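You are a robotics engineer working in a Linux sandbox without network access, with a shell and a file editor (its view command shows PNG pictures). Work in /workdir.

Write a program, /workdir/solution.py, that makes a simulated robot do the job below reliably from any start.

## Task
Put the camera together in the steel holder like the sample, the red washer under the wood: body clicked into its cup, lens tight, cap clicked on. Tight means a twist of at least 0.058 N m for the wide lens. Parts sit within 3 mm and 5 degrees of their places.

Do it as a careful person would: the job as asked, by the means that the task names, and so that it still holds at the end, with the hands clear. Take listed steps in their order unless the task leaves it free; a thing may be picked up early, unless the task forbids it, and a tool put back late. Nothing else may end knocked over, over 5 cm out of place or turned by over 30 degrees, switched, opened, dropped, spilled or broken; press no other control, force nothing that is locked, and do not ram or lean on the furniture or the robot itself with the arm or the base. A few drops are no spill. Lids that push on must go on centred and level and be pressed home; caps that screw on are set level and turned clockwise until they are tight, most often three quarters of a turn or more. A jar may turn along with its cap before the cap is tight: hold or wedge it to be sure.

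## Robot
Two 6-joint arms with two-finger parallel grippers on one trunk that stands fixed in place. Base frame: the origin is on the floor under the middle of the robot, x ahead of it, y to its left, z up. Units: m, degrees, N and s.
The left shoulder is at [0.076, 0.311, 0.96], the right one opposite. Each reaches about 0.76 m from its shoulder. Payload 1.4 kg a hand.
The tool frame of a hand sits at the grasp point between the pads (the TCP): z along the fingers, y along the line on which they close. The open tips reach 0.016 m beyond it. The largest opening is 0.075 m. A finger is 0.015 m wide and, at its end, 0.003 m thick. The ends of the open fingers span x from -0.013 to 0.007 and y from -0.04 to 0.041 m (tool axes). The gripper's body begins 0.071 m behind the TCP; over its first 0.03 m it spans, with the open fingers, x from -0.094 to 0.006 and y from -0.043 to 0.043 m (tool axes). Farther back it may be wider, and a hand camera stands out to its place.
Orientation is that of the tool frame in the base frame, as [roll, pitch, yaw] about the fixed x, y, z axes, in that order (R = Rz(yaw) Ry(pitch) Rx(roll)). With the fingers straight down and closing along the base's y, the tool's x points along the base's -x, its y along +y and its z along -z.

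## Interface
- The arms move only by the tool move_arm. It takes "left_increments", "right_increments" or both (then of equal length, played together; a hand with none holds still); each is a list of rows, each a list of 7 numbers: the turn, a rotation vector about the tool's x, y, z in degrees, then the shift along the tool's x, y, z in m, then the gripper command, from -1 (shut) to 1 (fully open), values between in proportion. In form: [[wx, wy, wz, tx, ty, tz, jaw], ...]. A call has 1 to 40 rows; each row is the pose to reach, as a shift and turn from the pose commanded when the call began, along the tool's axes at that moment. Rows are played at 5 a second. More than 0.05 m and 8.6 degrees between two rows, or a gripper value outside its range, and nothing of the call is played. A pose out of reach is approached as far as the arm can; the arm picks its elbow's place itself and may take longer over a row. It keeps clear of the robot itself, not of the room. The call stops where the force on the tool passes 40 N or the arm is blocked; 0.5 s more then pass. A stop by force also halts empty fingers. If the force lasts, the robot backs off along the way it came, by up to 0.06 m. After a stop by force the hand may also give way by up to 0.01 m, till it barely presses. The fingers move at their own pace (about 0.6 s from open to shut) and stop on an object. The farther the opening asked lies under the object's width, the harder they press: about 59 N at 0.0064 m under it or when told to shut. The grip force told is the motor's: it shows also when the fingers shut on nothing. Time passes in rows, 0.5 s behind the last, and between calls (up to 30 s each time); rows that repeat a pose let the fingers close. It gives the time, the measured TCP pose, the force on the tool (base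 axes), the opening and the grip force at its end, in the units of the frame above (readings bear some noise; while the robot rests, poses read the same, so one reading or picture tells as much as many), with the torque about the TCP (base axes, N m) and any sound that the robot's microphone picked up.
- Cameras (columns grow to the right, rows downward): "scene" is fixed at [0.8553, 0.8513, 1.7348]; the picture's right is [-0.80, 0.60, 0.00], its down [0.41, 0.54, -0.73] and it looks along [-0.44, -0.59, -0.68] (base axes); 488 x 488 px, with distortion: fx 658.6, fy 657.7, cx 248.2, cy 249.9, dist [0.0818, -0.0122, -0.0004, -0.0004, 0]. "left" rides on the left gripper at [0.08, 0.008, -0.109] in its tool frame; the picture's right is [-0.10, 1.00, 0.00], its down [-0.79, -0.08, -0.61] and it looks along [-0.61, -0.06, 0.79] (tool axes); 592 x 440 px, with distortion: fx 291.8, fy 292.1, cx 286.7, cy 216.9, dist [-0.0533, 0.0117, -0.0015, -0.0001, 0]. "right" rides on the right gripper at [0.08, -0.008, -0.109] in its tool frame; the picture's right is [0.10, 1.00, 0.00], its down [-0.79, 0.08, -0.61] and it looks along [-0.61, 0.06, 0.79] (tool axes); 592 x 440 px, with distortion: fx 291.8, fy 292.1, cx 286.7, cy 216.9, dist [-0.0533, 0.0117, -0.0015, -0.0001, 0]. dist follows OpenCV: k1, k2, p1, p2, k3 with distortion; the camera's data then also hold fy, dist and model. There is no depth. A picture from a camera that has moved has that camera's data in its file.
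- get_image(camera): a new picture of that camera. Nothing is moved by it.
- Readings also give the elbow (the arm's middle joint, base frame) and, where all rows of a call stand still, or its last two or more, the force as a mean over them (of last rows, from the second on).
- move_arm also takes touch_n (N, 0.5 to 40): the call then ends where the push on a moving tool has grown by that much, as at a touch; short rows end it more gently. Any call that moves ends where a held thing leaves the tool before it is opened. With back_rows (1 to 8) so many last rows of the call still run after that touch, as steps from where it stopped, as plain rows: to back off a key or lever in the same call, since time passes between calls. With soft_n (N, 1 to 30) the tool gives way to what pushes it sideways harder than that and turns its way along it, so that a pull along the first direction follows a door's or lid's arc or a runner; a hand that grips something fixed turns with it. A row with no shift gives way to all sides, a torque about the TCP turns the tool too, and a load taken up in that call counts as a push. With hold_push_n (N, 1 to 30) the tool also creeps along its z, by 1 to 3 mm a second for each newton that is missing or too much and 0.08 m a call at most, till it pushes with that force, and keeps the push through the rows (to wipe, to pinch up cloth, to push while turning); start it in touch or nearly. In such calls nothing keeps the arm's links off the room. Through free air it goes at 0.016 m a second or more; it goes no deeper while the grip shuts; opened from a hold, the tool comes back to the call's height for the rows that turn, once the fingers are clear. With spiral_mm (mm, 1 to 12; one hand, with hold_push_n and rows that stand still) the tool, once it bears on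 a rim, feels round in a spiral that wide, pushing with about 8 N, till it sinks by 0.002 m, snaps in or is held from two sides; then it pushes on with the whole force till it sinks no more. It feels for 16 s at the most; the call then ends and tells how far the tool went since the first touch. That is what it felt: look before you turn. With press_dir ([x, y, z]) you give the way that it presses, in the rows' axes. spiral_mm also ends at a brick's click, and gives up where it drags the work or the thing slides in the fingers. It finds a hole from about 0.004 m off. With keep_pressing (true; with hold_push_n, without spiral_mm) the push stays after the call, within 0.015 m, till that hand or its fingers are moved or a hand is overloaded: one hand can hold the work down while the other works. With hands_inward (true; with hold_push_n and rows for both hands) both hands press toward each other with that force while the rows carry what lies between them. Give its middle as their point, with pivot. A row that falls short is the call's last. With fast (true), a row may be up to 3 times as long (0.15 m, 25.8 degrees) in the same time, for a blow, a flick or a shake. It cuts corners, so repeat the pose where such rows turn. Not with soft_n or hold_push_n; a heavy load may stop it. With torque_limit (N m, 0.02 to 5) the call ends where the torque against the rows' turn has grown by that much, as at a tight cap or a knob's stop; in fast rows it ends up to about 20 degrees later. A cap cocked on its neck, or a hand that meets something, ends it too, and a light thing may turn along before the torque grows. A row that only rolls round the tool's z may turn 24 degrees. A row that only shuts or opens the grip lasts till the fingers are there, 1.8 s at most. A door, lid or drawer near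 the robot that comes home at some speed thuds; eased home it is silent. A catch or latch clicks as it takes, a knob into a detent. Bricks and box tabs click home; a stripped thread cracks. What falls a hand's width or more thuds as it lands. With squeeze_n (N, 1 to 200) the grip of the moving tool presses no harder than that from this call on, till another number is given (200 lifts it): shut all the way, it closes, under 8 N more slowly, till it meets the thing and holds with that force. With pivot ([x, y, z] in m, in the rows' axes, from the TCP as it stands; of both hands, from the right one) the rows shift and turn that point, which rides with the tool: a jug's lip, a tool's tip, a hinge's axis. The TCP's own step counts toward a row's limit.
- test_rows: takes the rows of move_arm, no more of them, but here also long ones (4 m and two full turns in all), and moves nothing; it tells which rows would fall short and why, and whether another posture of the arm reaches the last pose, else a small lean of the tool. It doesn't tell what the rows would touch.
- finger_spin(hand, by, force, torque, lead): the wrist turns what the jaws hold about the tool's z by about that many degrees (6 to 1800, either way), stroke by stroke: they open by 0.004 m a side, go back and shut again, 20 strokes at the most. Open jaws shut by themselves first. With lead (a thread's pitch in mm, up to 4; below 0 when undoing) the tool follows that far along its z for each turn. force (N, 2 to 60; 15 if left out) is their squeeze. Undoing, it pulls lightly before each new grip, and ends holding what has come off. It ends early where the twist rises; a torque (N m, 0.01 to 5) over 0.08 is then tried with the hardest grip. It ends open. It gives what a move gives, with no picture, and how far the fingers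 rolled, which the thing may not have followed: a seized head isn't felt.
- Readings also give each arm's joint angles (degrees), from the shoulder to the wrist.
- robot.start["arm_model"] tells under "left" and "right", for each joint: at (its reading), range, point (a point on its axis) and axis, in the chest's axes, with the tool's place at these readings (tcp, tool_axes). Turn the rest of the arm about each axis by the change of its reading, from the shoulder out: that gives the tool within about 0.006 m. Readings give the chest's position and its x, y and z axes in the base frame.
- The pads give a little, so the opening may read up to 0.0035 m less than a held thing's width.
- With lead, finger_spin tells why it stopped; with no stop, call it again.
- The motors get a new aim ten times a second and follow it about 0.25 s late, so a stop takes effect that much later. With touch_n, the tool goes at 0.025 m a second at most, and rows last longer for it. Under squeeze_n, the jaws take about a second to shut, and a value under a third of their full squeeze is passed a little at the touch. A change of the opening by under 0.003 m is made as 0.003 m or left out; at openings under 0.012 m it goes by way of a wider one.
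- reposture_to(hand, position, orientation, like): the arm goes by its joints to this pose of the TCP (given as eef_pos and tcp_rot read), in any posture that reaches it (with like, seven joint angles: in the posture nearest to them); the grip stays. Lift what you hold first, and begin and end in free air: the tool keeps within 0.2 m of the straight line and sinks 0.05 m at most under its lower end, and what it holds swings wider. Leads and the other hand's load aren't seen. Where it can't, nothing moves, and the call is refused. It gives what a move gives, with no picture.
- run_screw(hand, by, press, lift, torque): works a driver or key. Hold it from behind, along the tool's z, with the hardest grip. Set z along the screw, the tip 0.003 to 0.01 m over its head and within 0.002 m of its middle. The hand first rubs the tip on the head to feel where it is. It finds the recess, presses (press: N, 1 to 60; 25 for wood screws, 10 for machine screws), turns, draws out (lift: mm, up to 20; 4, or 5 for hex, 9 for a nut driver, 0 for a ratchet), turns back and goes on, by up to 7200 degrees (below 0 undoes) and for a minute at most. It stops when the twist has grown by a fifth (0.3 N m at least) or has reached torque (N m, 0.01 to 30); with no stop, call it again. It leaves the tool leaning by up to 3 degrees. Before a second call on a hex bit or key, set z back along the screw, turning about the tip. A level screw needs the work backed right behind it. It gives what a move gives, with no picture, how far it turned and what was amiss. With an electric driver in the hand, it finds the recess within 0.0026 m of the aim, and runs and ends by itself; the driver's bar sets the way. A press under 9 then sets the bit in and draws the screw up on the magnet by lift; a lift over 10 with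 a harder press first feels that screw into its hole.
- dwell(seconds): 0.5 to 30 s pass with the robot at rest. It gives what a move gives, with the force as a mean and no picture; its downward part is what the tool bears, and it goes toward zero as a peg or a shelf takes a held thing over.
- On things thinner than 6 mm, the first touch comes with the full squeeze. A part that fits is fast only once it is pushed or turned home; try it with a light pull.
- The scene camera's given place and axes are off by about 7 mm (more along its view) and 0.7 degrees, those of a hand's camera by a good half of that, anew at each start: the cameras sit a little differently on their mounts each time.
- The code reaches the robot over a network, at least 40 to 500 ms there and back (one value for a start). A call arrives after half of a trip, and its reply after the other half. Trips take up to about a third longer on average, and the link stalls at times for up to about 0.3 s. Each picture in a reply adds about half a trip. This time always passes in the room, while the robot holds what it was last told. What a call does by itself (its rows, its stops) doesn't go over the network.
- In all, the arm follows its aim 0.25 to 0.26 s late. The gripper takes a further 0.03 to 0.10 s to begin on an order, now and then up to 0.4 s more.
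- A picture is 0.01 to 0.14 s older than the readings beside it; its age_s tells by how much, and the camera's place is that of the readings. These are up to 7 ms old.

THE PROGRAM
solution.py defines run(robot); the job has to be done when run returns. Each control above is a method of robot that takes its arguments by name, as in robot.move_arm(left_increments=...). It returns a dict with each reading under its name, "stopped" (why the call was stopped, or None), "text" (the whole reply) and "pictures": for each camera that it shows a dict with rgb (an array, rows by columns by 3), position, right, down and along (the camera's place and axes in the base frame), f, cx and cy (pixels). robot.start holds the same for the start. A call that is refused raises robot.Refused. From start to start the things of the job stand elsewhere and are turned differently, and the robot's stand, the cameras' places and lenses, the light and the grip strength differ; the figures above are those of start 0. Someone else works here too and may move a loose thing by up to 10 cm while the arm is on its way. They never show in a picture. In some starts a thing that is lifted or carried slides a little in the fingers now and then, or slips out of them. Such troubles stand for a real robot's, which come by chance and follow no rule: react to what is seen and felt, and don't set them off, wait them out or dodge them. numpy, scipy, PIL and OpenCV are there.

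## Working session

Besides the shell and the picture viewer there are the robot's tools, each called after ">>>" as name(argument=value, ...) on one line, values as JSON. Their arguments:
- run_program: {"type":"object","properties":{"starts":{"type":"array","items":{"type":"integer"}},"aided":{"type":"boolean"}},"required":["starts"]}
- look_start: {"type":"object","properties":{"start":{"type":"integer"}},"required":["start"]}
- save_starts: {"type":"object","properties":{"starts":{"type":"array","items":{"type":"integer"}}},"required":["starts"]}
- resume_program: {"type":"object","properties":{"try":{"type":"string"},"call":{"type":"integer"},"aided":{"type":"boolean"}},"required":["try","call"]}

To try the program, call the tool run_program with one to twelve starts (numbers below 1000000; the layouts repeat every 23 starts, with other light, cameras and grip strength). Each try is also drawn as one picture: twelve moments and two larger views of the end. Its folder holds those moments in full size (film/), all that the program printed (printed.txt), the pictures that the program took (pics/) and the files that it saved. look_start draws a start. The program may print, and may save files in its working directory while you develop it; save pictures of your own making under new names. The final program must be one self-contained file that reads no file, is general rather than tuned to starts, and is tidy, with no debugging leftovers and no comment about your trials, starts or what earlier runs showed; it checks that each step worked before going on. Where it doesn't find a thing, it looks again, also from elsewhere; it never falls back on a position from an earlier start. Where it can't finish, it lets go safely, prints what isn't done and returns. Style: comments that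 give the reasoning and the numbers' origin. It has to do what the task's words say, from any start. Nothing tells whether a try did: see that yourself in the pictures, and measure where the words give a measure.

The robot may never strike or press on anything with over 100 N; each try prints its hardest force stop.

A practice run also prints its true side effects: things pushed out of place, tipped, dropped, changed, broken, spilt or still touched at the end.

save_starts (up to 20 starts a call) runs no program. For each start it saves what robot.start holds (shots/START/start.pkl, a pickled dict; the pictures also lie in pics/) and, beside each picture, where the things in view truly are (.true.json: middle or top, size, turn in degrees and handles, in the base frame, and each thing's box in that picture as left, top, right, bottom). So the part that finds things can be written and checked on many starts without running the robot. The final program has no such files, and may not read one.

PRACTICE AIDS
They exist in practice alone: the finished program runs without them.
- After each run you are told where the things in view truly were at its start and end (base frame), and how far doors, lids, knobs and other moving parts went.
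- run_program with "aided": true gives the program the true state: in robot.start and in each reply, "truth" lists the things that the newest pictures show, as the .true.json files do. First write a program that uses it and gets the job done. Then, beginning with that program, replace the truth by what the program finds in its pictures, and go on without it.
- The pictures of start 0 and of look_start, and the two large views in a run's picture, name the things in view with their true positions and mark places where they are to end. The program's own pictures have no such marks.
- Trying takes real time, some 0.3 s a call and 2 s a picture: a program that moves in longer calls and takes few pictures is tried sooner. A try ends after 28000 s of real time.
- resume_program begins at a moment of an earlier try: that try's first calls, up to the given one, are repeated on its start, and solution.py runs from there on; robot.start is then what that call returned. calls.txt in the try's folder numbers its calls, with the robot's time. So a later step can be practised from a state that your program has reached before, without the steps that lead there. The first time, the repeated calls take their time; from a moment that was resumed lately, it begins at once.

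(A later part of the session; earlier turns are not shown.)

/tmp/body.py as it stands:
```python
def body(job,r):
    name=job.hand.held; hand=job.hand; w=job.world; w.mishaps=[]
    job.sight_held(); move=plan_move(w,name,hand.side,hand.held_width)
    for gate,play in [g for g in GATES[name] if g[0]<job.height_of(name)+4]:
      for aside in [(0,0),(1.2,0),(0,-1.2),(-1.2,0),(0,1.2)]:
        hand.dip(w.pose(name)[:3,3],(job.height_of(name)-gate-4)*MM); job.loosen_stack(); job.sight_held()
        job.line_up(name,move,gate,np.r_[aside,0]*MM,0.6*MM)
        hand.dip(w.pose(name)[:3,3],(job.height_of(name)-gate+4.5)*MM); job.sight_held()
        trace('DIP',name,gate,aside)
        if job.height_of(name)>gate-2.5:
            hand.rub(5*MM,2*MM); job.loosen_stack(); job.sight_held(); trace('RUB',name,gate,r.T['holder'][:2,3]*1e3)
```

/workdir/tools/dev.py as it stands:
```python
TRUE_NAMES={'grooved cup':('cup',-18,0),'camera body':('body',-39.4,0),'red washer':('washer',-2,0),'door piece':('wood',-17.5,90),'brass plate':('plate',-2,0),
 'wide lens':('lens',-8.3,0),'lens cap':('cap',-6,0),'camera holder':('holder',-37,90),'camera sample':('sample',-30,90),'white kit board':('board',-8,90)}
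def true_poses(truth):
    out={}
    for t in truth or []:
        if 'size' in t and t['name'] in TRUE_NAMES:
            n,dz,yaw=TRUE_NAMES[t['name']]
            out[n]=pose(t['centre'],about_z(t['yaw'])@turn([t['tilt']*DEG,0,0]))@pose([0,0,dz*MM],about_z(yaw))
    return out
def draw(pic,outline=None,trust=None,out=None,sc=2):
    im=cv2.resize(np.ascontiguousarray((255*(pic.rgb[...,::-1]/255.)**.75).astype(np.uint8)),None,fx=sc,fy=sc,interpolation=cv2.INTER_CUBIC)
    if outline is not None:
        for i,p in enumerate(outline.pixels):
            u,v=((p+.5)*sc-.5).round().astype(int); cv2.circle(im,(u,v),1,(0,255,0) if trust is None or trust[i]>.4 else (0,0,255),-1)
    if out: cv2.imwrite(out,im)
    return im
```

```bash
cd /workdir && ls && wc -l src/*.py && cat tools/build.sh && cat tools/full.py
```

```text
__pycache__
pics
runs
shots
solution.py
src
start0
tools
view
   399 src/a_geom.py
    73 src/b_kit.py
   211 src/c_arm.py
   220 src/d_world.py
   235 src/e_find.py
   274 src/f_plan.py
   139 src/g_hand.py
   480 src/h_job.py
    11 src/z_main.py
  2042 total
#!/bin/bash
# build.sh            -> the final program;  build.sh body.py [checkpoint.pkl] -> development program
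cd /workdir
if [ -z "$1" ]; then cat src/[a-z]_*.py > solution.py; else cat src/[a-y]_*.py tools/dev.py tools/harness.py "$1" > solution.py; fi
if [ -n "$2" ]; then python3 -c "import sys,zlib,base64; print('\nCHECKPOINT=%r'%base64.b64encode(zlib.compress(open(sys.argv[1],'rb').read())).decode())" "$2" >> solution.py; fi
python3 -m py_compile solution.py && wc -l solution.py

def body(job,r):
    try:
        if 'board' not in job.world.state: job.survey(); save(job,r,'survey')
        for n in SEATS:
            if n in job.done: continue
            job.install(n); save(job,r,n)
    except (Stuck,Lost) as e: print('STUCK',e)
    job.withdraw()
    if r.T:
        r.get_image(camera='scene')
        for n in SEATS: LOG.append('END '+rel(r.T,n))
    _print('done',len(job.done),'calls',r.n,'lost',sum(l.startswith('##') for l in LOG))
```

```bash
cd /workdir && cat src/a_geom.py src/b_kit.py src/c_arm.py
```

```text
import contextlib
import copy
import itertools
from types import SimpleNamespace

import cv2
import numpy as np
from scipy.spatial import cKDTree
from scipy.spatial.transform import Rotation

MM = 0.001
DEG = np.pi / 180
UP = np.array([0.0, 0.0, 1.0])


# ---------------------------------------------------------------- poses
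# A pose is a 4 x 4 matrix. A twist is a shift and a rotation vector (base axes) about a pose's own origin.

def turn(vector):
    """Rotation matrix of a rotation vector in radians."""
    return cv2.Rodrigues(np.asarray(vector, float))[0]


def turn_of(matrix):
    return Rotation.from_matrix(matrix).as_rotvec()


def about_z(degrees):
    return turn([0, 0, degrees * DEG])


def about_y(degrees):
    return turn([0, degrees * DEG, 0])


def pose(place=(0, 0, 0), axes=np.eye(3)):
    """One pose, or an array of them."""
    out = np.zeros(np.broadcast_shapes(np.shape(place)[:-1], np.shape(axes)[:-2]) + (4, 4))
    out[..., :3, :3], out[..., :3, 3], out[..., 3, 3] = axes, place, 1
    return out


def inverse(a):
    return pose(-a[:3, :3].T @ a[:3, 3], a[:3, :3].T)


def carry(a, points):
    return np.asarray(points, float) @ a[:3, :3].T + a[:3, 3]


def shifted(a, by):
    return pose(a[..., :3, 3] + by, a[..., :3, :3])


def twisted(a, twist):
    return pose(a[:3, 3] + twist[:3], turn(twist[3:]) @ a[:3, :3])


def twist_between(a, b):
    return np.r_[b[:3, 3] - a[:3, 3], turn_of(b[:3, :3] @ a[:3, :3].T)]


def unit(v):
    v = np.asarray(v, float)
    return v / np.maximum(np.linalg.norm(v, axis=-1, keepdims=True), 1e-12)


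def cross_matrix(v):
    return np.array([[0, -v[2], v[1]], [v[2], 0, -v[0]], [-v[1], v[0], 0]])


def heading(v):
    return np.arctan2(v[1], v[0]) / DEG


def wrapped(degrees, period=360):
    return (degrees + period / 2) % period - period / 2


def angle_between(a, b):
    return np.arccos(np.clip(unit(a) @ unit(b), -1, 1)) / DEG


# ---------------------------------------------------------------- shapes

class Solid:
    """A box or a cylinder along z, perhaps with flats and a bore. Sizes are given in mm."""

    def __init__(self, paint, z0, z1, r=0, hx=0, hy=0, bore=0, at=(0, 0), frame=np.eye(4), traced=True):
        self.paint, self.traced = paint, traced
        self.r, self.bore = r * MM, bore * MM
        self.low = np.array([-(hx or r), -(hy or r), z0]) * MM
        self.high = np.array([hx or r, hy or r, z1]) * MM
        self.frame = frame @ pose([at[0] * MM, at[1] * MM, 0])
        self.corners = np.array(list(itertools.product(*zip(self.low, self.high))))
        self.hull = self.edges(np.zeros(3), self.r / 3)[0] if r else self.corners

    def hit(self, eye, rays):
        """How far each ray (own frame) goes before it enters the solid; inf where it misses."""
        with np.errstate(divide="ignore", invalid="ignore"):
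            a, b = (self.low - eye) / rays, (self.high - eye) / rays
            near, far = np.minimum(a, b).max(1), np.maximum(a, b).min(1)
            square = rays[:, 0] ** 2 + rays[:, 1] ** 2
            middle = -(rays[:, :2] @ eye[:2]) / square
            miss = eye[:2] @ eye[:2] - middle ** 2 * square
            if self.r:
                half = np.sqrt((self.r ** 2 - miss) / square)
                near, far = np.maximum(near, middle - half), np.minimum(far, middle + half)
            if self.bore:
                half = np.sqrt((self.bore ** 2 - miss) / square)
                near = np.where(np.abs(near - middle) < half, middle + half, near)
            return np.where((near < far) & (near > 0), near, np.inf)

    def distance(self, points):
        """Distance of points (own frame) from the solid, with its bore taken as filled."""
        out = np.maximum(self.low - points, points - self.high)
        if self.r:
            out[:, 0] = np.maximum(np.hypot(points[:, 0], points[:, 1]) - self.r, out[:, 1])
            out[:, 1] = -1
        return np.linalg.norm(np.maximum(out, 0), axis=1) + np.minimum(out.max(1), 0)

    def edges(self, eye, spacing):
        """Points and tangents on the edges and on the outline as seen from eye (own frame)."""
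        points, tangents = [], []

        def line(a, b):
            a, b = np.array(a), np.array(b)
            count = int(np.clip(np.linalg.norm(b - a) / spacing, 1, 110))
            points.append(a + np.outer((np.arange(count) + 0.5) / count, b - a))
            tangents.append(np.tile(unit(b - a), (count, 1)))

        def circle(radius, z):
            count = int(np.clip(2 * np.pi * radius / spacing, 8, 90))
            angle = np.arange(count) * 2 * np.pi / count
            cos, sin = np.cos(angle), np.sin(angle)
            flat = np.abs(radius * sin) > self.high[1]
            points.append(np.c_[radius * cos, np.clip(radius * sin, self.low[1], self.high[1]), np.full(count, z)])
            tangents.append(unit(np.c_[-sin, np.where(flat, 0, cos), np.zeros(count)]))

        (x0, y0, z0), (x1, y1, z1) = self.low, self.high
        if self.r:
            circle(self.r, z0)
            circle(self.r, z1)
            away = np.hypot(eye[0], eye[1])
            if away > self.r:
                for side in (-1, 1):
                    angle = np.arctan2(eye[1], eye[0]) + side * np.arccos(self.r / away)
                    x, y = self.r * np.cos(angle), self.r * np.sin(angle)
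                    if abs(y) <= y1:
                        line((x, y, z0), (x, y, z1))
        else:
            ring = [(x0, y0), (x1, y0), (x1, y1), (x0, y1)]
            for a, b in zip(ring, ring[1:] + ring[:1]):
                line((*a, z0), (*b, z0))
                line((*a, z1), (*b, z1))
                line((*a, z0), (*a, z1))
        if self.bore:
            circle(self.bore, z0)
            circle(self.bore, z1)
        return np.vstack(points), np.vstack(tangents)


# Typical colours (red, green, blue) of the materials. Only the sense of their differences is used.
PAINTS = {"dark": (50, 50, 53), "black": (10, 10, 10), "steel": (140, 140, 145), "white": (170, 170, 175),
          "table": (170, 125, 90), "wood": (115, 68, 45), "pale": (150, 115, 70), "blue": (45, 75, 155),
          "red": (150, 28, 28), "brass": (185, 135, 40)}
PAINT_INDEX = {name: i for i, name in enumerate(PAINTS)}
# Rows: brightness, red against blue, green against both.
OPPONENT = np.array([[1 / 3, 1 / 3, 1 / 3], [1, 0, -1], [-0.5, 1, -0.5]])


def edge_filters():
    """For each pair of paints the mix of channels that rises from the first to the second, and whether its
    sign can be trusted: between like materials only the light decides which side is brighter."""
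    colours = np.array(list(PAINTS.values()), float) @ OPPONENT.T
    count = len(colours)
    mix, signed = np.zeros((count, count, 3)), np.zeros((count, count), bool)
    for i in range(count):
        for j in range(count):
            step = colours[j] - colours[i]
            dim = min(colours[i, 0], colours[j, 0]) < 80
            step[0] *= (1.0 if abs(step[0]) > 35 else 0.0) if dim else 0.0
            signed[i, j] = np.linalg.norm(step) > 30
            mix[i, j] = unit(step * [1.5, 1, 1]) if signed[i, j] else (1, 0, 0)
    return mix, signed


EDGE_MIX, EDGE_SIGNED = edge_filters()


class Picture:
    """A picture with its lens. The camera's frame is x right, y down, z along the view."""

    def __init__(self, data):
        self.rgb = np.asarray(data["rgb"])
        self.height, self.width = self.rgb.shape[:2]
        self.focal = np.array([data["f"], data.get("fy", data["f"])], float)
        self.centre = np.array([data["cx"], data["cy"]], float)
        self.dist = np.array(data.get("dist", np.zeros(5)), float)
        axes = np.array([data["right"], data["down"], data["along"]], float).T
        self.read = pose(data["position"], Rotation.from_matrix(axes).as_matrix())
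        self.channels = cv2.GaussianBlur((self.rgb @ OPPONENT.T).astype(np.float32), (0, 0), 0.7)
        self.hidden, self.shares = np.zeros((self.height, self.width), np.uint8), None

    def project(self, local):
        """Pixels of points in the camera's frame."""
        k1, k2, p1, p2, k3 = self.dist
        x, y = np.clip(local[:, :2] / np.maximum(local[:, 2:], 1e-3), -3, 3).T
        r2 = x * x + y * y
        gain = 1 + r2 * (k1 + r2 * (k2 + r2 * k3))
        return np.c_[x * gain + 2 * p1 * x * y + p2 * (r2 + 2 * x * x),
                     y * gain + 2 * p2 * x * y + p1 * (r2 + 2 * y * y)] * self.focal + self.centre

    def rays(self, pixels):
        lens = np.array([[self.focal[0], 0, self.centre[0]], [0, self.focal[1], self.centre[1]], [0, 0, 1]])
        flat = cv2.undistortPoints(np.asarray(pixels, float).reshape(-1, 1, 2), lens, self.dist)[:, 0]
        return unit(np.c_[flat, np.ones(len(flat))])

    def shows(self, local, margin=3):
        """Which points (camera frame) fall into the picture and beside the gripper."""
        pixels = self.project(local)
        inside = ((local[:, 2] > 0.02) & (np.abs(local[:, :2]).max(1) < 1.5 * local[:, 2]) & (pixels >= margin).all(1)
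                  & (pixels < [self.width - 1 - margin, self.height - 1 - margin]).all(1))
        u, v = np.round(pixels[inside]).astype(int).T
        inside[inside] = self.hidden[v, u] == 0
        return inside

    def sample(self, pixels, image=None):
        pixels = np.asarray(pixels, np.float32)
        return cv2.remap(self.channels if image is None else image, pixels[..., 0], pixels[..., 1],
                         cv2.INTER_LINEAR, borderMode=cv2.BORDER_REPLICATE)


def cast(scene, eye, rays):
    """Distance and index of the first solid on each ray. scene lists (name, solid, the solid's pose)."""
    depth, index = np.full(len(rays), np.inf), np.full(len(rays), -1)
    for i, (_, solid, frame) in enumerate(scene):
        towards = carry(frame, (solid.low + solid.high) / 2) - eye
        reach = np.linalg.norm(solid.high - solid.low) / 2
        near = np.flatnonzero(towards @ towards - (rays @ towards) ** 2 < reach ** 2)
        if len(near):
            far = solid.hit((eye - frame[:3, 3]) @ frame[:3, :3], rays[near] @ frame[:3, :3])
            first = far < depth[near]
            depth[near[first]], index[near[first]] = far[first], i
    return depth, index


class Outline:
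    """The visible edge points of some things in one picture, with the colour step expected at each."""

    def __init__(self, picture, camera, scene, names, spacing=3.5):
        eye, back = camera[:3, 3], inverse(camera)
        points, tangents, source = [np.zeros((0, 3))], [np.zeros((0, 3))], [np.zeros(0, int)]
        for i, (name, solid, frame) in enumerate(scene):
            if name in names and solid.traced:
                away = np.linalg.norm(frame[:3, 3] - eye)
                p, t = solid.edges(carry(inverse(frame), eye), spacing * away / picture.focal[0])
                points.append(carry(frame, p))
                tangents.append(t @ frame[:3, :3].T)
                source.append(np.full(len(p), i))
        points, tangents, source = np.vstack(points), np.vstack(tangents), np.concatenate(source)
        keep = picture.shows(carry(back, points))
        points, tangents, source = points[keep], tangents[keep], source[keep]
        away = np.linalg.norm(points - eye, axis=1)
        rays = unit(points - eye)
        across = np.cross(rays, tangents)
        # Rays 1.5 px to either side tell the two materials, and whether something in front comes too near.
        aside = unit(across) * 1.5 / picture.focal[0]
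        depth, index = cast(scene, eye, unit(np.vstack([rays, rays - aside, rays + aside])))
        depth, index = depth.reshape(3, -1), index.reshape(3, -1)
        keep = ((depth[0] > away - 0.7 * MM) & (np.linalg.norm(across, axis=1) > 0.25)
                & ((depth[1:] > away - 8 * MM) | (index[1:] == source)).all(0) & (index[1:] == source).any(0))
        # Edges that fall together in the picture count once, or a fit would gain by tipping a ring edge-on.
        shown = np.flatnonzero(keep)
        for i, j in shown[cKDTree(picture.project(carry(back, points[shown]))).query_pairs(0.55 * spacing, output_type="ndarray")]:
            keep[j] &= not keep[i]
        paints = np.array([PAINT_INDEX[solid.paint] for _, solid, _ in scene] + [PAINT_INDEX["table"]])
        first, second = paints[index[1:, keep]]
        self.points, self.source = points[keep], source[keep]
        self.owner = np.array([scene[i][0] for i in self.source], str)
        self.mix, self.signed = EDGE_MIX[first, second], EDGE_SIGNED[first, second]
        self.pixels = picture.project(carry(back, self.points))
        along = unit(picture.project(carry(back, self.points + 1e-4 * tangents[keep])) - self.pixels)
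        normals = np.c_[-along[:, 1], along[:, 0]]
        beside = picture.project(carry(back, self.points + 0.1 * aside[keep])) - self.pixels
        self.normals = normals * np.sign((normals * beside).sum(1))[:, None]

    def thinned(self, count):
        out = copy.copy(self)
        out.kept = np.unique(np.linspace(0, len(self.pixels) - 1, count).astype(int))
        out.pixels, out.normals, out.mix, out.signed = (a[out.kept] for a in (self.pixels, self.normals, self.mix, self.signed))
        return out

    def steps(self, picture, pixels, half=1.0):
        """Strength (grey levels a pixel) of the expected step at pixels[point, trial]."""
        offset = half * self.normals[:, None]
        rise = ((picture.sample(pixels + offset) - picture.sample(pixels - offset)) * self.mix[:, None]).sum(2)
        return np.where(self.signed[:, None], rise, np.abs(rise)) / (2 * half)

    def search(self, picture, reach):
        """Each point's three strongest steps within reach px along its normal: offsets and weights."""
        offsets = np.arange(-reach - 1, reach + 1.01, 0.5)
        strength = self.steps(picture, self.pixels[:, None] + offsets[:, None] * self.normals[:, None])
        before, here, after = strength[:, :-2], strength[:, 1:-1], strength[:, 2:]
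        peak = np.where((here > before) & (here >= after), here, 0)
        best = np.argsort(-peak, axis=1)[:, :3]
        before, here, after, peak = (np.take_along_axis(a, best, 1) for a in (before, here, after, peak))
        fine = np.clip((after - before) / (2 * np.maximum(2 * here - before - after, 1e-6)), -0.5, 0.5)
        # Grain makes steps of about one grey level a pixel; from six on a step is surely an edge.
        weight = np.clip((peak - 1.2) / 5, 0, 1) * (peak / np.maximum(peak.max(1, keepdims=True), 1e-6)).clip(0) ** 0.5
        return offsets[best + 1] + 0.5 * fine, weight


# ---------------------------------------------------------------- the hand as its camera sees it
# A finger's outline in tool axes (mm; y counts outward from the pad), triangulated from pictures at several
# openings: the pad's slanting far edge up to the tip, and the back of the straight near edge.
FINGER_FAR = np.array([(-42.2, 2.0, -26.4), (-31.9, 1.1, -14.9), (-24.1, 0.45, -6.6), (-16.6, 0.1, 2.2),
                       (-10.65, 0.05, 9.15), (-6.9, 0.05, 13.0), (-5.1, 0, 14.9), (-1.0, 0, 15.6), (3.5, 0, 15.6)])
< truncated lines 319-414 >
...od": [Solid("wood", 0, 35, hx=25, hy=55, bore=12.2)],
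    "plate": [Solid("brass", 0, 4, r=23, bore=9)],
    "lens": [Solid("dark", 0, 12.2, r=14.8), Solid("steel", 12.2, 14, r=14.6, traced=False),
             Solid("dark", 14, 14.2, r=13)],
    "cap": [Solid("blue", 0, 11.6, r=17.3)],
}
# The parts in the order of assembly, each with the height of its origin in the holder (from the sample).
SEATS = {"cup": 12, "body": 25, "washer": 53, "wood": 57, "plate": 92, "lens": 96, "cap": 105}
# What each part is centred by.
BEARERS = {"cup": "holder", "body": "cup", "washer": "body", "wood": "body", "plate": "body", "lens": "body", "cap": "lens"}
# The two rings are kept on short posts on the board, 7 mm up.
POSTS = {"washer": (-55, 205), "plate": (40, 210)}
POST_HEIGHT = 7

CUP_RINGS = np.array([7, 15, 23])
# Points along each part's edges.
HULLS = {name: np.vstack([solid.edges(np.zeros(3), 10 * MM)[0] for solid in SHAPES[name]]) for name in SEATS}


def seat(name):
    """A part's pose in the holder. The flats of the body's flange face the two uprights."""
    return pose([0, 0, SEATS.get(name, 0) * MM], about_z(90 if name == "body" else 0))


def resting_poses(name):
    """The ways a part can lie still on a level face at the origin, each with a cost for being unsteady."""
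    def all_round(height, tilt, along, cost):
        return [(pose([0, 0, height * MM], about_z(towards) @ spins(0, tilt)) @ pose([0, 0, -along * MM]), cost)
                for towards in range(0, 360, 15)]

    if name == "body":
        # It lies on a flat of its flange and on the end of its thread, 7 degrees from level.
        return all_round(15.4, 97.4, 27.9, 0)
    if name == "wood":
        return all_round(0, 0, 0, 0) + all_round(55, 90, 17.5, 3) + all_round(55, -90, 17.5, 3)
    return [(np.eye(4), 0)] + (all_round(15.4, 90, 18, 2) if name == "cup" else [])


def sample_shape():
    """The finished camera, lying on its own base with its wood (middle 74.5 mm up the stack) on edge."""
    lying = pose(np.array([12.2, -6.5, 34.7]) * MM, turn([90 * DEG, 0, 0]) @ about_z(90)) @ pose([0, 0, -74.5 * MM])
    solids = [Solid("pale", 0, 9.4, hx=70, hy=70)]
    for name in SEATS:
        for solid in map(copy.copy, SHAPES[name]):
            solid.frame, solid.traced = lying @ seat(name) @ solid.frame, name == "wood"
            solids.append(solid)
    return solids


SHAPES["sample"] = sample_shape()
SHAPES["holder"] = ([Solid("steel", 0, 12, hx=42, hy=60), Solid("steel", 12, 24.3, hx=25, hy=25),
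                     Solid("black", 24.2, 24.35, r=16)]
                    + [Solid("steel", 24.3, 52.7, hx=3.9, hy=9.9, at=(x, 0)) for x in (-20.15, 20.15)]
                    + [Solid("steel", 12, 72, r=3.55, at=(30, y)) for y in (-45, 45)])
SHAPES["board"] = [Solid("white", -8, 0, hx=125, hy=300), Solid("steel", 0, 24, r=16, bore=11.2, at=(40, 115)),
                   Solid("steel", 0, 10.9, r=11, at=POSTS["washer"], traced=False),
                   Solid("steel", 0, 10.9, r=8.3, at=POSTS["plate"], traced=False)]
# Where the holder and the sample belong on the board; the pictures correct it.
FIXTURES = {"holder": (60, 0), "sample": (48, -190)}


# ---------------------------------------------------------------- the arms
# Joints here are: base turn, shoulder, elbow, wrist pitch, wrist swing, roll (degrees). Link sizes and ranges
# are those of robot.start["arm_model"]. The elbow's lower limit is raised to where the arm is straight.

SIDES = {"left": 1, "right": -1}
UPPER_ARM, FOREARM, WRIST_LINK = 0.264, np.array([0.245, 0, 0.06]), 0.074
TCP_FROM_WRIST = np.array([0.044, 0, 0.1663])
STRAIGHT_ELBOW = np.arctan2(FOREARM[2], FOREARM[0]) / DEG
JOINT_RANGE = np.array([(-110, 110), (-88, 118), (STRAIGHT_ELBOW, 175), (-88, 88), (-88, 88), (-118, 118)])
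DOWN = np.diag([-1.0, 1, -1])
OPEN = 0.075


def spins(axis, degrees):
    """Rotation matrices about one coordinate axis, for any array of angles."""
    angle = np.asarray(degrees, float) * DEG
    out = np.zeros(angle.shape + (3, 3))
    i, j = (axis + 1) % 3, (axis + 2) % 3
    out[..., axis, axis] = 1
    out[..., i, i] = out[..., j, j] = np.cos(angle)
    out[..., j, i], out[..., i, j] = np.sin(angle), -np.sin(angle)
    return out


def leaning(towards, lean):
    """Tool axes with the fingers lifted by lean from straight down towards a heading, closing level."""
    return spins(2, towards) @ spins(1, -np.asarray(lean)) @ DOWN


def chain(base, joints):
    """The tool's pose, and a point and the direction of each joint's axis, for any array of postures."""
    q1, q2, q3, q4, q5, q6 = np.moveaxis(np.asarray(joints, float), -1, 0)
    plane = spins(2, q1)
    shoulder = base + 0.02 * plane[..., 0]
    elbow = shoulder + UPPER_ARM * (plane @ spins(1, q2))[..., 2]
    wrist = elbow + plane @ spins(1, q2 + q3 - 90) @ FOREARM
    pitched = plane @ spins(1, q2 + q3 + q4 - 180)
    cross = wrist - WRIST_LINK * pitched[..., 2]
    axes = pitched @ spins(0, q5) @ spins(2, q6) @ DOWN
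    points = np.stack([shoulder - 0.02 * plane[..., 0], shoulder, elbow, wrist, cross, cross], -2)
    lines = np.stack([plane[..., 2]] + 3 * [plane[..., 1]] + [pitched[..., 0], -axes[..., 2]], -2)
    return pose(cross + axes @ TCP_FROM_WRIST, axes), points, lines


def joint_rates(base, joints):
    """The tool's twist (6 rows) for one degree of each joint (6 columns)."""
    tool, points, lines = chain(base, joints)
    return np.vstack([np.cross(lines, tool[:3, 3] - points).T, lines.T]) * DEG


def solve_joints(base, tools):
    """The elbow-up posture for any array of tool poses; a pose out of reach gives a straight elbow."""
    cross = tools[..., :3, 3] - tools[..., :3, :3] @ TCP_FROM_WRIST - base
    q1 = np.arctan2(cross[..., 1], cross[..., 0]) / DEG
    wrist = spins(2, -q1) @ tools[..., :3, :3] @ DOWN
    pitch = np.arctan2(wrist[..., 0, 2], wrist[..., 2, 2])
    out = np.hypot(cross[..., 0], cross[..., 1]) - 0.02 + WRIST_LINK * np.sin(pitch)
    up = cross[..., 2] + WRIST_LINK * np.cos(pitch)
    fore = np.linalg.norm(FOREARM)
    bend = np.arccos(np.clip((out ** 2 + up ** 2 - UPPER_ARM ** 2 - fore ** 2) / (2 * UPPER_ARM * fore), -1, 1))
    q2 = (np.arctan2(out, up) - np.arctan2(fore * np.sin(bend), UPPER_ARM + fore * np.cos(bend))) / DEG
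    q3 = bend / DEG + STRAIGHT_ELBOW
    return np.stack([q1, q2, q3, pitch / DEG + 180 - q2 - q3, -np.arcsin(np.clip(wrist[..., 1, 2], -1, 1)) / DEG,
                     np.arctan2(wrist[..., 1, 0], wrist[..., 1, 1]) / DEG], -1)


def leeway(joints):
    """Degrees to the nearest joint limit. Near straight, the elbow's degrees buy little reach and count less."""
    room = np.minimum(joints - JOINT_RANGE[:, 0], JOINT_RANGE[:, 1] - joints)
    room[..., 2] = 0.7 * (room[..., 2] - 14)
    return room.min(-1)


def strides(tools):
    """Shift (m) and turn (degrees) from each pose of a row of poses to the next."""
    turns = Rotation.from_matrix(tools[1:, :3, :3] @ tools[:-1, :3, :3].transpose(0, 2, 1)).magnitude() / DEG
    return np.linalg.norm(np.diff(tools[:, :3, 3], axis=0), axis=1), turns


class Lost(Exception):
    """A step didn't work out; the hand has to get clear and begin it anew."""


class Arm:
    """Drives one arm in joint space. Friction keeps each joint at rest within a band round its command, so the
    command leads by the band's edge in the direction of travel; the edges are learnt from every move."""

    # Command less reading (degrees) at which a joint just moves down (first row) or up (second row).
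    BAND = np.array([(-0.3, -1.2, -0.5, -0.45, -0.37, -0.4), (0.3, 0.8, 0.42, 0.35, 0.37, 0.4)])
    # N m per degree, from pressing on the table: 80 N m/rad at the three large joints, 14 at the wrist.
    STIFFNESS = np.array([80, 80, 80, 14, 14, 14]) * DEG
    # The base joint's gear has this much play (degrees) to either side, which its reading doesn't show.
    PLAY = 0.165

    def __init__(self, robot, side):
        self.robot, self.side = robot, side
        self.base = np.array(robot.start["chest position"]) + [0.06, 0.3 * SIDES[side], 0]
        self.band, self.lag, self.joints = self.BAND.copy(), 0.0, None
        self.opening, self.load, self.sounds = OPEN, 0.0, ""
        self.take(robot.start)
        self.command, self.adrift = self.read, True

    def take(self, reply):
        side = self.side
        self.read = pose(reply[side + "_eef_pos"],
                         Rotation.from_euler("xyz", reply[side + "_tcp_rot"], degrees=True).as_matrix())
        # Angles are rounded to 0.1 degree and the TCP to 0.1 mm; together they fix the joints to about 0.02 degree.
        turn_, shoulder, _, elbow, pitch, swing, roll = reply[side + "_joint angles"]
        rough = np.array([-SIDES[side] * turn_, shoulder, elbow, pitch, SIDES[side] * (swing - 90), SIDES[side] * roll])
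        weights = np.r_[np.full(3, 0.7 / MM), np.full(3, 0.7 / DEG)]
        rates = weights[:, None] * joint_rates(self.base, rough)
        error = weights * twist_between(chain(self.base, rough)[0], self.read)
        before, self.joints = self.joints, rough + np.linalg.solve(rates.T @ rates + np.eye(6), rates.T @ error)
        if before is not None:
            self.lag = np.clip(self.lag + self.joints[0] - before[0], -self.PLAY, self.PLAY)
        self.width, self.squeeze = reply[side + "_width"], reply[side + "_gripper_force"]
        self.sounds += " ".join(line for line in reply["text"].split("\n") if line.startswith("heard"))

    def send(self, poses, **options):
        """One call through the commanded poses. Gives the reason if it was stopped or fell short."""
        steps = inverse(self.command) @ poses
        jaw = np.full(len(steps), np.clip(2 * self.opening / OPEN - 1, -1, 1))
        rows = np.c_[turn_of(steps[:, :3, :3]) / DEG, steps[:, :3, 3], jaw].round(7)
        try:
            reply = self.robot.move_arm(**{self.side + "_increments": rows.tolist()}, **options)
        except self.robot.Refused as refusal:
            return f"refused: {refusal}"
        self.take(reply)
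        stopped = reply["stopped"] or ("out of reach" if "out of reach" in reply["text"] else None)
        # After a stop the command is about the measured pose, but only a jump makes it exactly known again.
        self.command, self.adrift = (self.read, True) if stopped else (poses[-1], self.adrift)
        return stopped

    def play(self, postures, **options):
        """Where leads reverse, a step may be too long for one row (0.05 m, 8.6 degrees) and is divided."""
        postures = np.vstack([solve_joints(self.base, self.command), postures])
        shifts, turns = strides(chain(self.base, postures)[0])
        pieces = np.maximum(shifts / 0.047, turns / 8.2).astype(int) + 1
        rows = np.vstack([np.linspace(a, b, n + 1)[1:] for a, b, n in zip(postures, postures[1:], pieces)])
        return self.send(chain(self.base, rows[:40])[0], **options) or (self.play(rows[40:], **options) if len(rows) > 40 else None)

    def jump(self, joints):
        """Goes to a posture by the robot's own means, which also fixes the command in absolute terms. Where
        the robot declines that, the command merely stays a little uncertain."""
        goal = chain(self.base, joints)[0]
        angles = Rotation.from_matrix(goal[:3, :3]).as_euler("xyz", degrees=True)
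        try:
            reply = self.robot.reposture_to(hand=self.side, position=goal[:3, 3].tolist(), orientation=angles.tolist())
        except self.robot.Refused:
            return
        self.take(reply)
        self.command, self.adrift = (self.read, True) if reply["stopped"] else (goal, False)

    def follow(self, way, pace, **options):
        """Moves through a list of postures, easing in and out, at most pace m a row (1 degree counts as 5 mm)."""
        way = np.vstack([self.joints, way])
        shifts, turns = strides(chain(self.base, way)[0])
        run = np.r_[0, np.cumsum(np.maximum(shifts, 5 * MM * turns) + 1e-7)]
        # A cosine profile peaks at 1.57 times its mean. Of a call's 40 rows, 30 are left for the way itself.
        count = int(np.ceil(1.57 * run[-1] / pace)) + 2
        marks = np.linspace(0, run[-1], count // 30 + 2)
        for start, end in zip(marks, marks[1:]):
            share = (1 - np.cos(np.linspace(0, np.pi, count // (len(marks) - 1) + 2)[1:])) / 2
            part = np.stack([np.interp(start + (end - start) * share, run, column) for column in way.T], 1)
            stopped = self.lead_through(part, **options)
            if stopped:
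                return stopped
        return None

    def lead_through(self, way, **options):
        steps = np.diff(np.vstack([self.joints, way]), axis=0)
        moving = np.abs(steps).sum(0) > 0.04
        # The first row takes up the slack, so that all joints set off together. Idle joints rest mid-band,
        # and so do all once they have arrived: there they neither creep nor lean on anything.
        steps, way = steps[[0, *range(len(way)), -1, -1, -1]], np.vstack([self.joints, way, way[[-1, -1, -1]]])
        leads = np.where(moving, np.where(steps > 0, self.band[1], self.band[0]), self.band.mean(0))
        leads[-1] = self.band.mean(0)
        stopped = self.play(way + leads + self.bend(self.load * UP), **options)
        self.missed = moving, (steps[-1] > 0).astype(int), way[-1] - self.joints
        return stopped

    def bend(self, force):
        """The lead at which the tool exerts a force (base axes)."""
        return joint_rates(self.base, self.joints)[:3].T @ force / DEG / self.STIFFNESS

    def press(self, force):
        """Presses straight down, briefly: the soft joints need a lead of 8 mm a newton, and a lead of over 0.1 m
        that lasts is taken for a blocked arm."""
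        rest = self.joints + self.band.mean(0)
        return self.play([rest + self.bend(-share * force * UP) for share in np.array([1, 2, 3, 3, 2, 1, 0, 0]) / 3])

    def learn_band(self):
        """After a move through free air, what a joint has missed its goal by is partly chance and partly an
        error in the band's edge. A change of load shifts both edges alike, so the other edge follows a little.
        The elbow and the wrist's pitch scatter most, and so are slowest to be believed."""
        moving, upward, missed = self.missed
        for j in np.flatnonzero(moving):
            error = np.clip(missed[j], -0.4, 0.4) * (0.1 if j in (2, 3) else 0.25)
            self.band[upward[j], j] += error
            self.band[1 - upward[j], j] += error / 3
        self.band += 0.02 * (self.BAND - self.band)

    def set_fingers(self, opening, **options):
        """Opens or shuts, and waits until the fingers are there or press on something."""
        self.opening = opening
        for _ in range(3):
            self.send(np.array([self.command] * 2), **options)
            if abs(self.width - opening) < 2 * MM or (self.squeeze > 2 and opening < self.width):
                break
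```

```bash
cd /workdir && sed -n 312,400p src/a_geom.py; sed -n 1,22p src/b_kit.py
```

```text
# ---------------------------------------------------------------- the hand as its camera sees it
# A finger's outline in tool axes (mm; y counts outward from the pad), triangulated from pictures at several
# openings: the pad's slanting far edge up to the tip, and the back of the straight near edge.
FINGER_FAR = np.array([(-42.2, 2.0, -26.4), (-31.9, 1.1, -14.9), (-24.1, 0.45, -6.6), (-16.6, 0.1, 2.2),
                       (-10.65, 0.05, 9.15), (-6.9, 0.05, 13.0), (-5.1, 0, 14.9), (-1.0, 0, 15.6), (3.5, 0, 15.6)])
FINGER_NEAR = np.array([(6.25, 3.2, 10.95), (6.2, 4.95, 2.45), (6.25, 6.8, -7.85), (6.5, 8.0, -13.45),
                        (6.5, 10.1, -18.65), (6.4, 14.5, -29.65), (6.45, 19.4, -41.15), (6.3, 22.2, -47.75)])
FINGER_ROOT = np.array([(6.5, 26, -53), (6.5, 26, -64), (6.5, 0, -64), (-61, 3, -48), (-61, 26, -53), (6.2, 0, 15.7)])


def both_fingers(points, width):
    return [points * MM * [1, side, 1] + [0, side * width / 2, 0] for side in (-1, 1)]


def gripper_mask(picture, tool, width, own):
    """The pixels that a gripper covers, with a rim of 3 px (2 px if it is the other hand's, and far). tool is its pose in the camera's frame."""
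    half = max(0.046, width / 2 + 0.027)
    body = np.array(list(itertools.product((-0.094, 0.009), np.linspace(-half, half, 5), (-0.053, -0.12 if own else -0.2))))
    stalk = np.array(list(itertools.product((0, 0.1), (-0.025, 0.025), (-0.09, -0.135))))
    mask = np.zeros_like(picture.hidden)
    for points in both_fingers(np.vstack([FINGER_FAR, FINGER_NEAR, FINGER_ROOT]), width) + [body] + [stalk] * (not own):
        local = carry(tool, points)
        if own or local[:, 2].min() > 0.02:
            cv2.fillConvexPoly(mask, cv2.convexHull(np.round(picture.project(local)).astype(np.int32)), 1)
    return cv2.dilate(mask, np.ones((7, 7) if own else (5, 5), np.uint8))


class FingerOutline(Outline):
    """The outlines of a hand's two fingers, which are darker than nearly all that lies behind them."""

    def __init__(self, picture, camera, side, tool, width):
        points, ahead, inner = [], [], []
        for line in (FINGER_FAR, FINGER_NEAR):
            run = np.r_[0, np.cumsum(np.linalg.norm(np.diff(line, axis=0), axis=1))]
            steps = np.arange(0, run[-1] - 0.2, 1.0)
            here, later = (np.stack([np.interp(steps + d, run, c) for c in line.T], 1) for d in (0, 0.1))
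            points += both_fingers(here, width)
            ahead += both_fingers(later, width)
            inner += both_fingers(np.tile([0, 5, -20.0], (len(here), 1)), width)
        self.points = carry(tool, np.vstack(points))
        self.owner = np.full(len(self.points), side)
        self.pixels, later, inner = (picture.project(carry(inverse(camera) @ tool, np.vstack(p)))
                                     for p in (points, ahead, inner))
        along = unit(later - self.pixels)
        normals = np.c_[-along[:, 1], along[:, 0]]
        self.normals = normals * np.sign((normals * (self.pixels - inner)).sum(1))[:, None]
        self.mix, self.signed = np.tile(unit([3, 1, 0]), (len(along), 1)), np.ones(len(along), bool)


def pixel_rates(picture, camera, points):
    """How fast each point's pixel moves as the point moves: [point, pixel axis, base axis] in px/m."""
    local = carry(inverse(camera), points)
    here = picture.project(local)
    return np.stack([picture.project(local + step * 1e-5) - here for step in camera[:3, :3]], 2) / 1e-5


def likely_twists(picture, outline, rates, spread, count):
    """Draws twists from their prior (covariance spread) and keeps the few distinct ones that lay most of the
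    outline on steps of the expected colour. rates turns a twist into pixel shifts. Also gives the px searched by."""
    size = np.sqrt(np.einsum("nim,mk,nik->n", rates, spread, rates).mean())
    if size < 2:
        return np.zeros((1, len(spread))), 2.0
    stride = np.clip(size / 4, 2, 6)
    some = outline.thinned(250)
    rates = rates[some.kept]
    root, random = np.linalg.cholesky(spread), np.random.default_rng(0)
    draws = 1.2 * random.standard_normal((1500, len(spread)))
    for scatter in (1.0 * stride / size, 0.6 * stride / size, 0):
        shifts = np.einsum("nim,km->nki", rates, draws @ root.T, optimize=True)
        strength = some.steps(picture, some.pixels[:, None] + shifts, stride) * stride
        score = np.clip((strength - 2) / 10, 0, 1).mean(0) - 0.002 * (draws ** 2).sum(1)
        best = []
        while len(best) < (8 if scatter else count) and score.max() > -np.inf:
            best.append(np.argmax(score))
            score[np.sqrt(((shifts - shifts[:, best[-1:]]) ** 2).sum(2).mean(0)) < 1.5 * stride] = -np.inf
        draws = draws[best]
        if scatter:
            draws = np.vstack([draws, np.repeat(draws, 80, 0) + scatter * random.standard_normal((80 * len(draws), len(spread)))])
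    return draws @ root.T, stride


def matched(offsets, weights, moved, sigma):
    """Soft choice among each point's steps, given how far the fit has moved the point: target and trust."""
    near = weights * np.exp(-0.5 * ((offsets - moved[:, None]) / sigma) ** 2)
    total = near.sum(1)
    return (near * offsets).sum(1) / np.maximum(total, 1e-9), total / (total + 0.15) * np.minimum(weights.max(1), 1)


# ---------------------------------------------------------------- the kit
# Sizes (mm) were measured by fitting these shapes to close pictures. A part's origin is the middle of its
# lower face as it sits in the finished camera; the board's and the holder's lie in the board's top face.

TABLE_HEIGHT = 0.750
BOARD_HEIGHT = 0.758

SHAPES = {
    "cup": [Solid("dark", 0.1, 35.65, r=15.4), Solid("black", 35.55, 35.75, r=10.9), Solid("black", 0, 0.2, r=6.5)],
    "body": [Solid("dark", 0, 23, r=9.9), Solid("dark", 23, 27.9, r=17.25, hy=15.4),
             Solid("dark", 27.9, 62.4, r=11), Solid("black", 62.4, 78, r=8.2)],
    "washer": [Solid("red", 0, 4, r=19, bore=11.7)],
    "wood": [Solid("wood", 0, 35, hx=25, hy=55, bore=12.2)],
    "plate": [Solid("brass", 0, 4, r=23, bore=9)],
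    "lens": [Solid("dark", 0, 12.2, r=14.8), Solid("steel", 12.2, 14, r=14.6, traced=False),
             Solid("dark", 14, 14.2, r=13)],
    "cap": [Solid("blue", 0, 11.6, r=17.3)],
}
# The parts in the order of assembly, each with the height of its origin in the holder (from the sample).
SEATS = {"cup": 12, "body": 25, "washer": 53, "wood": 57, "plate": 92, "lens": 96, "cap": 105}
```

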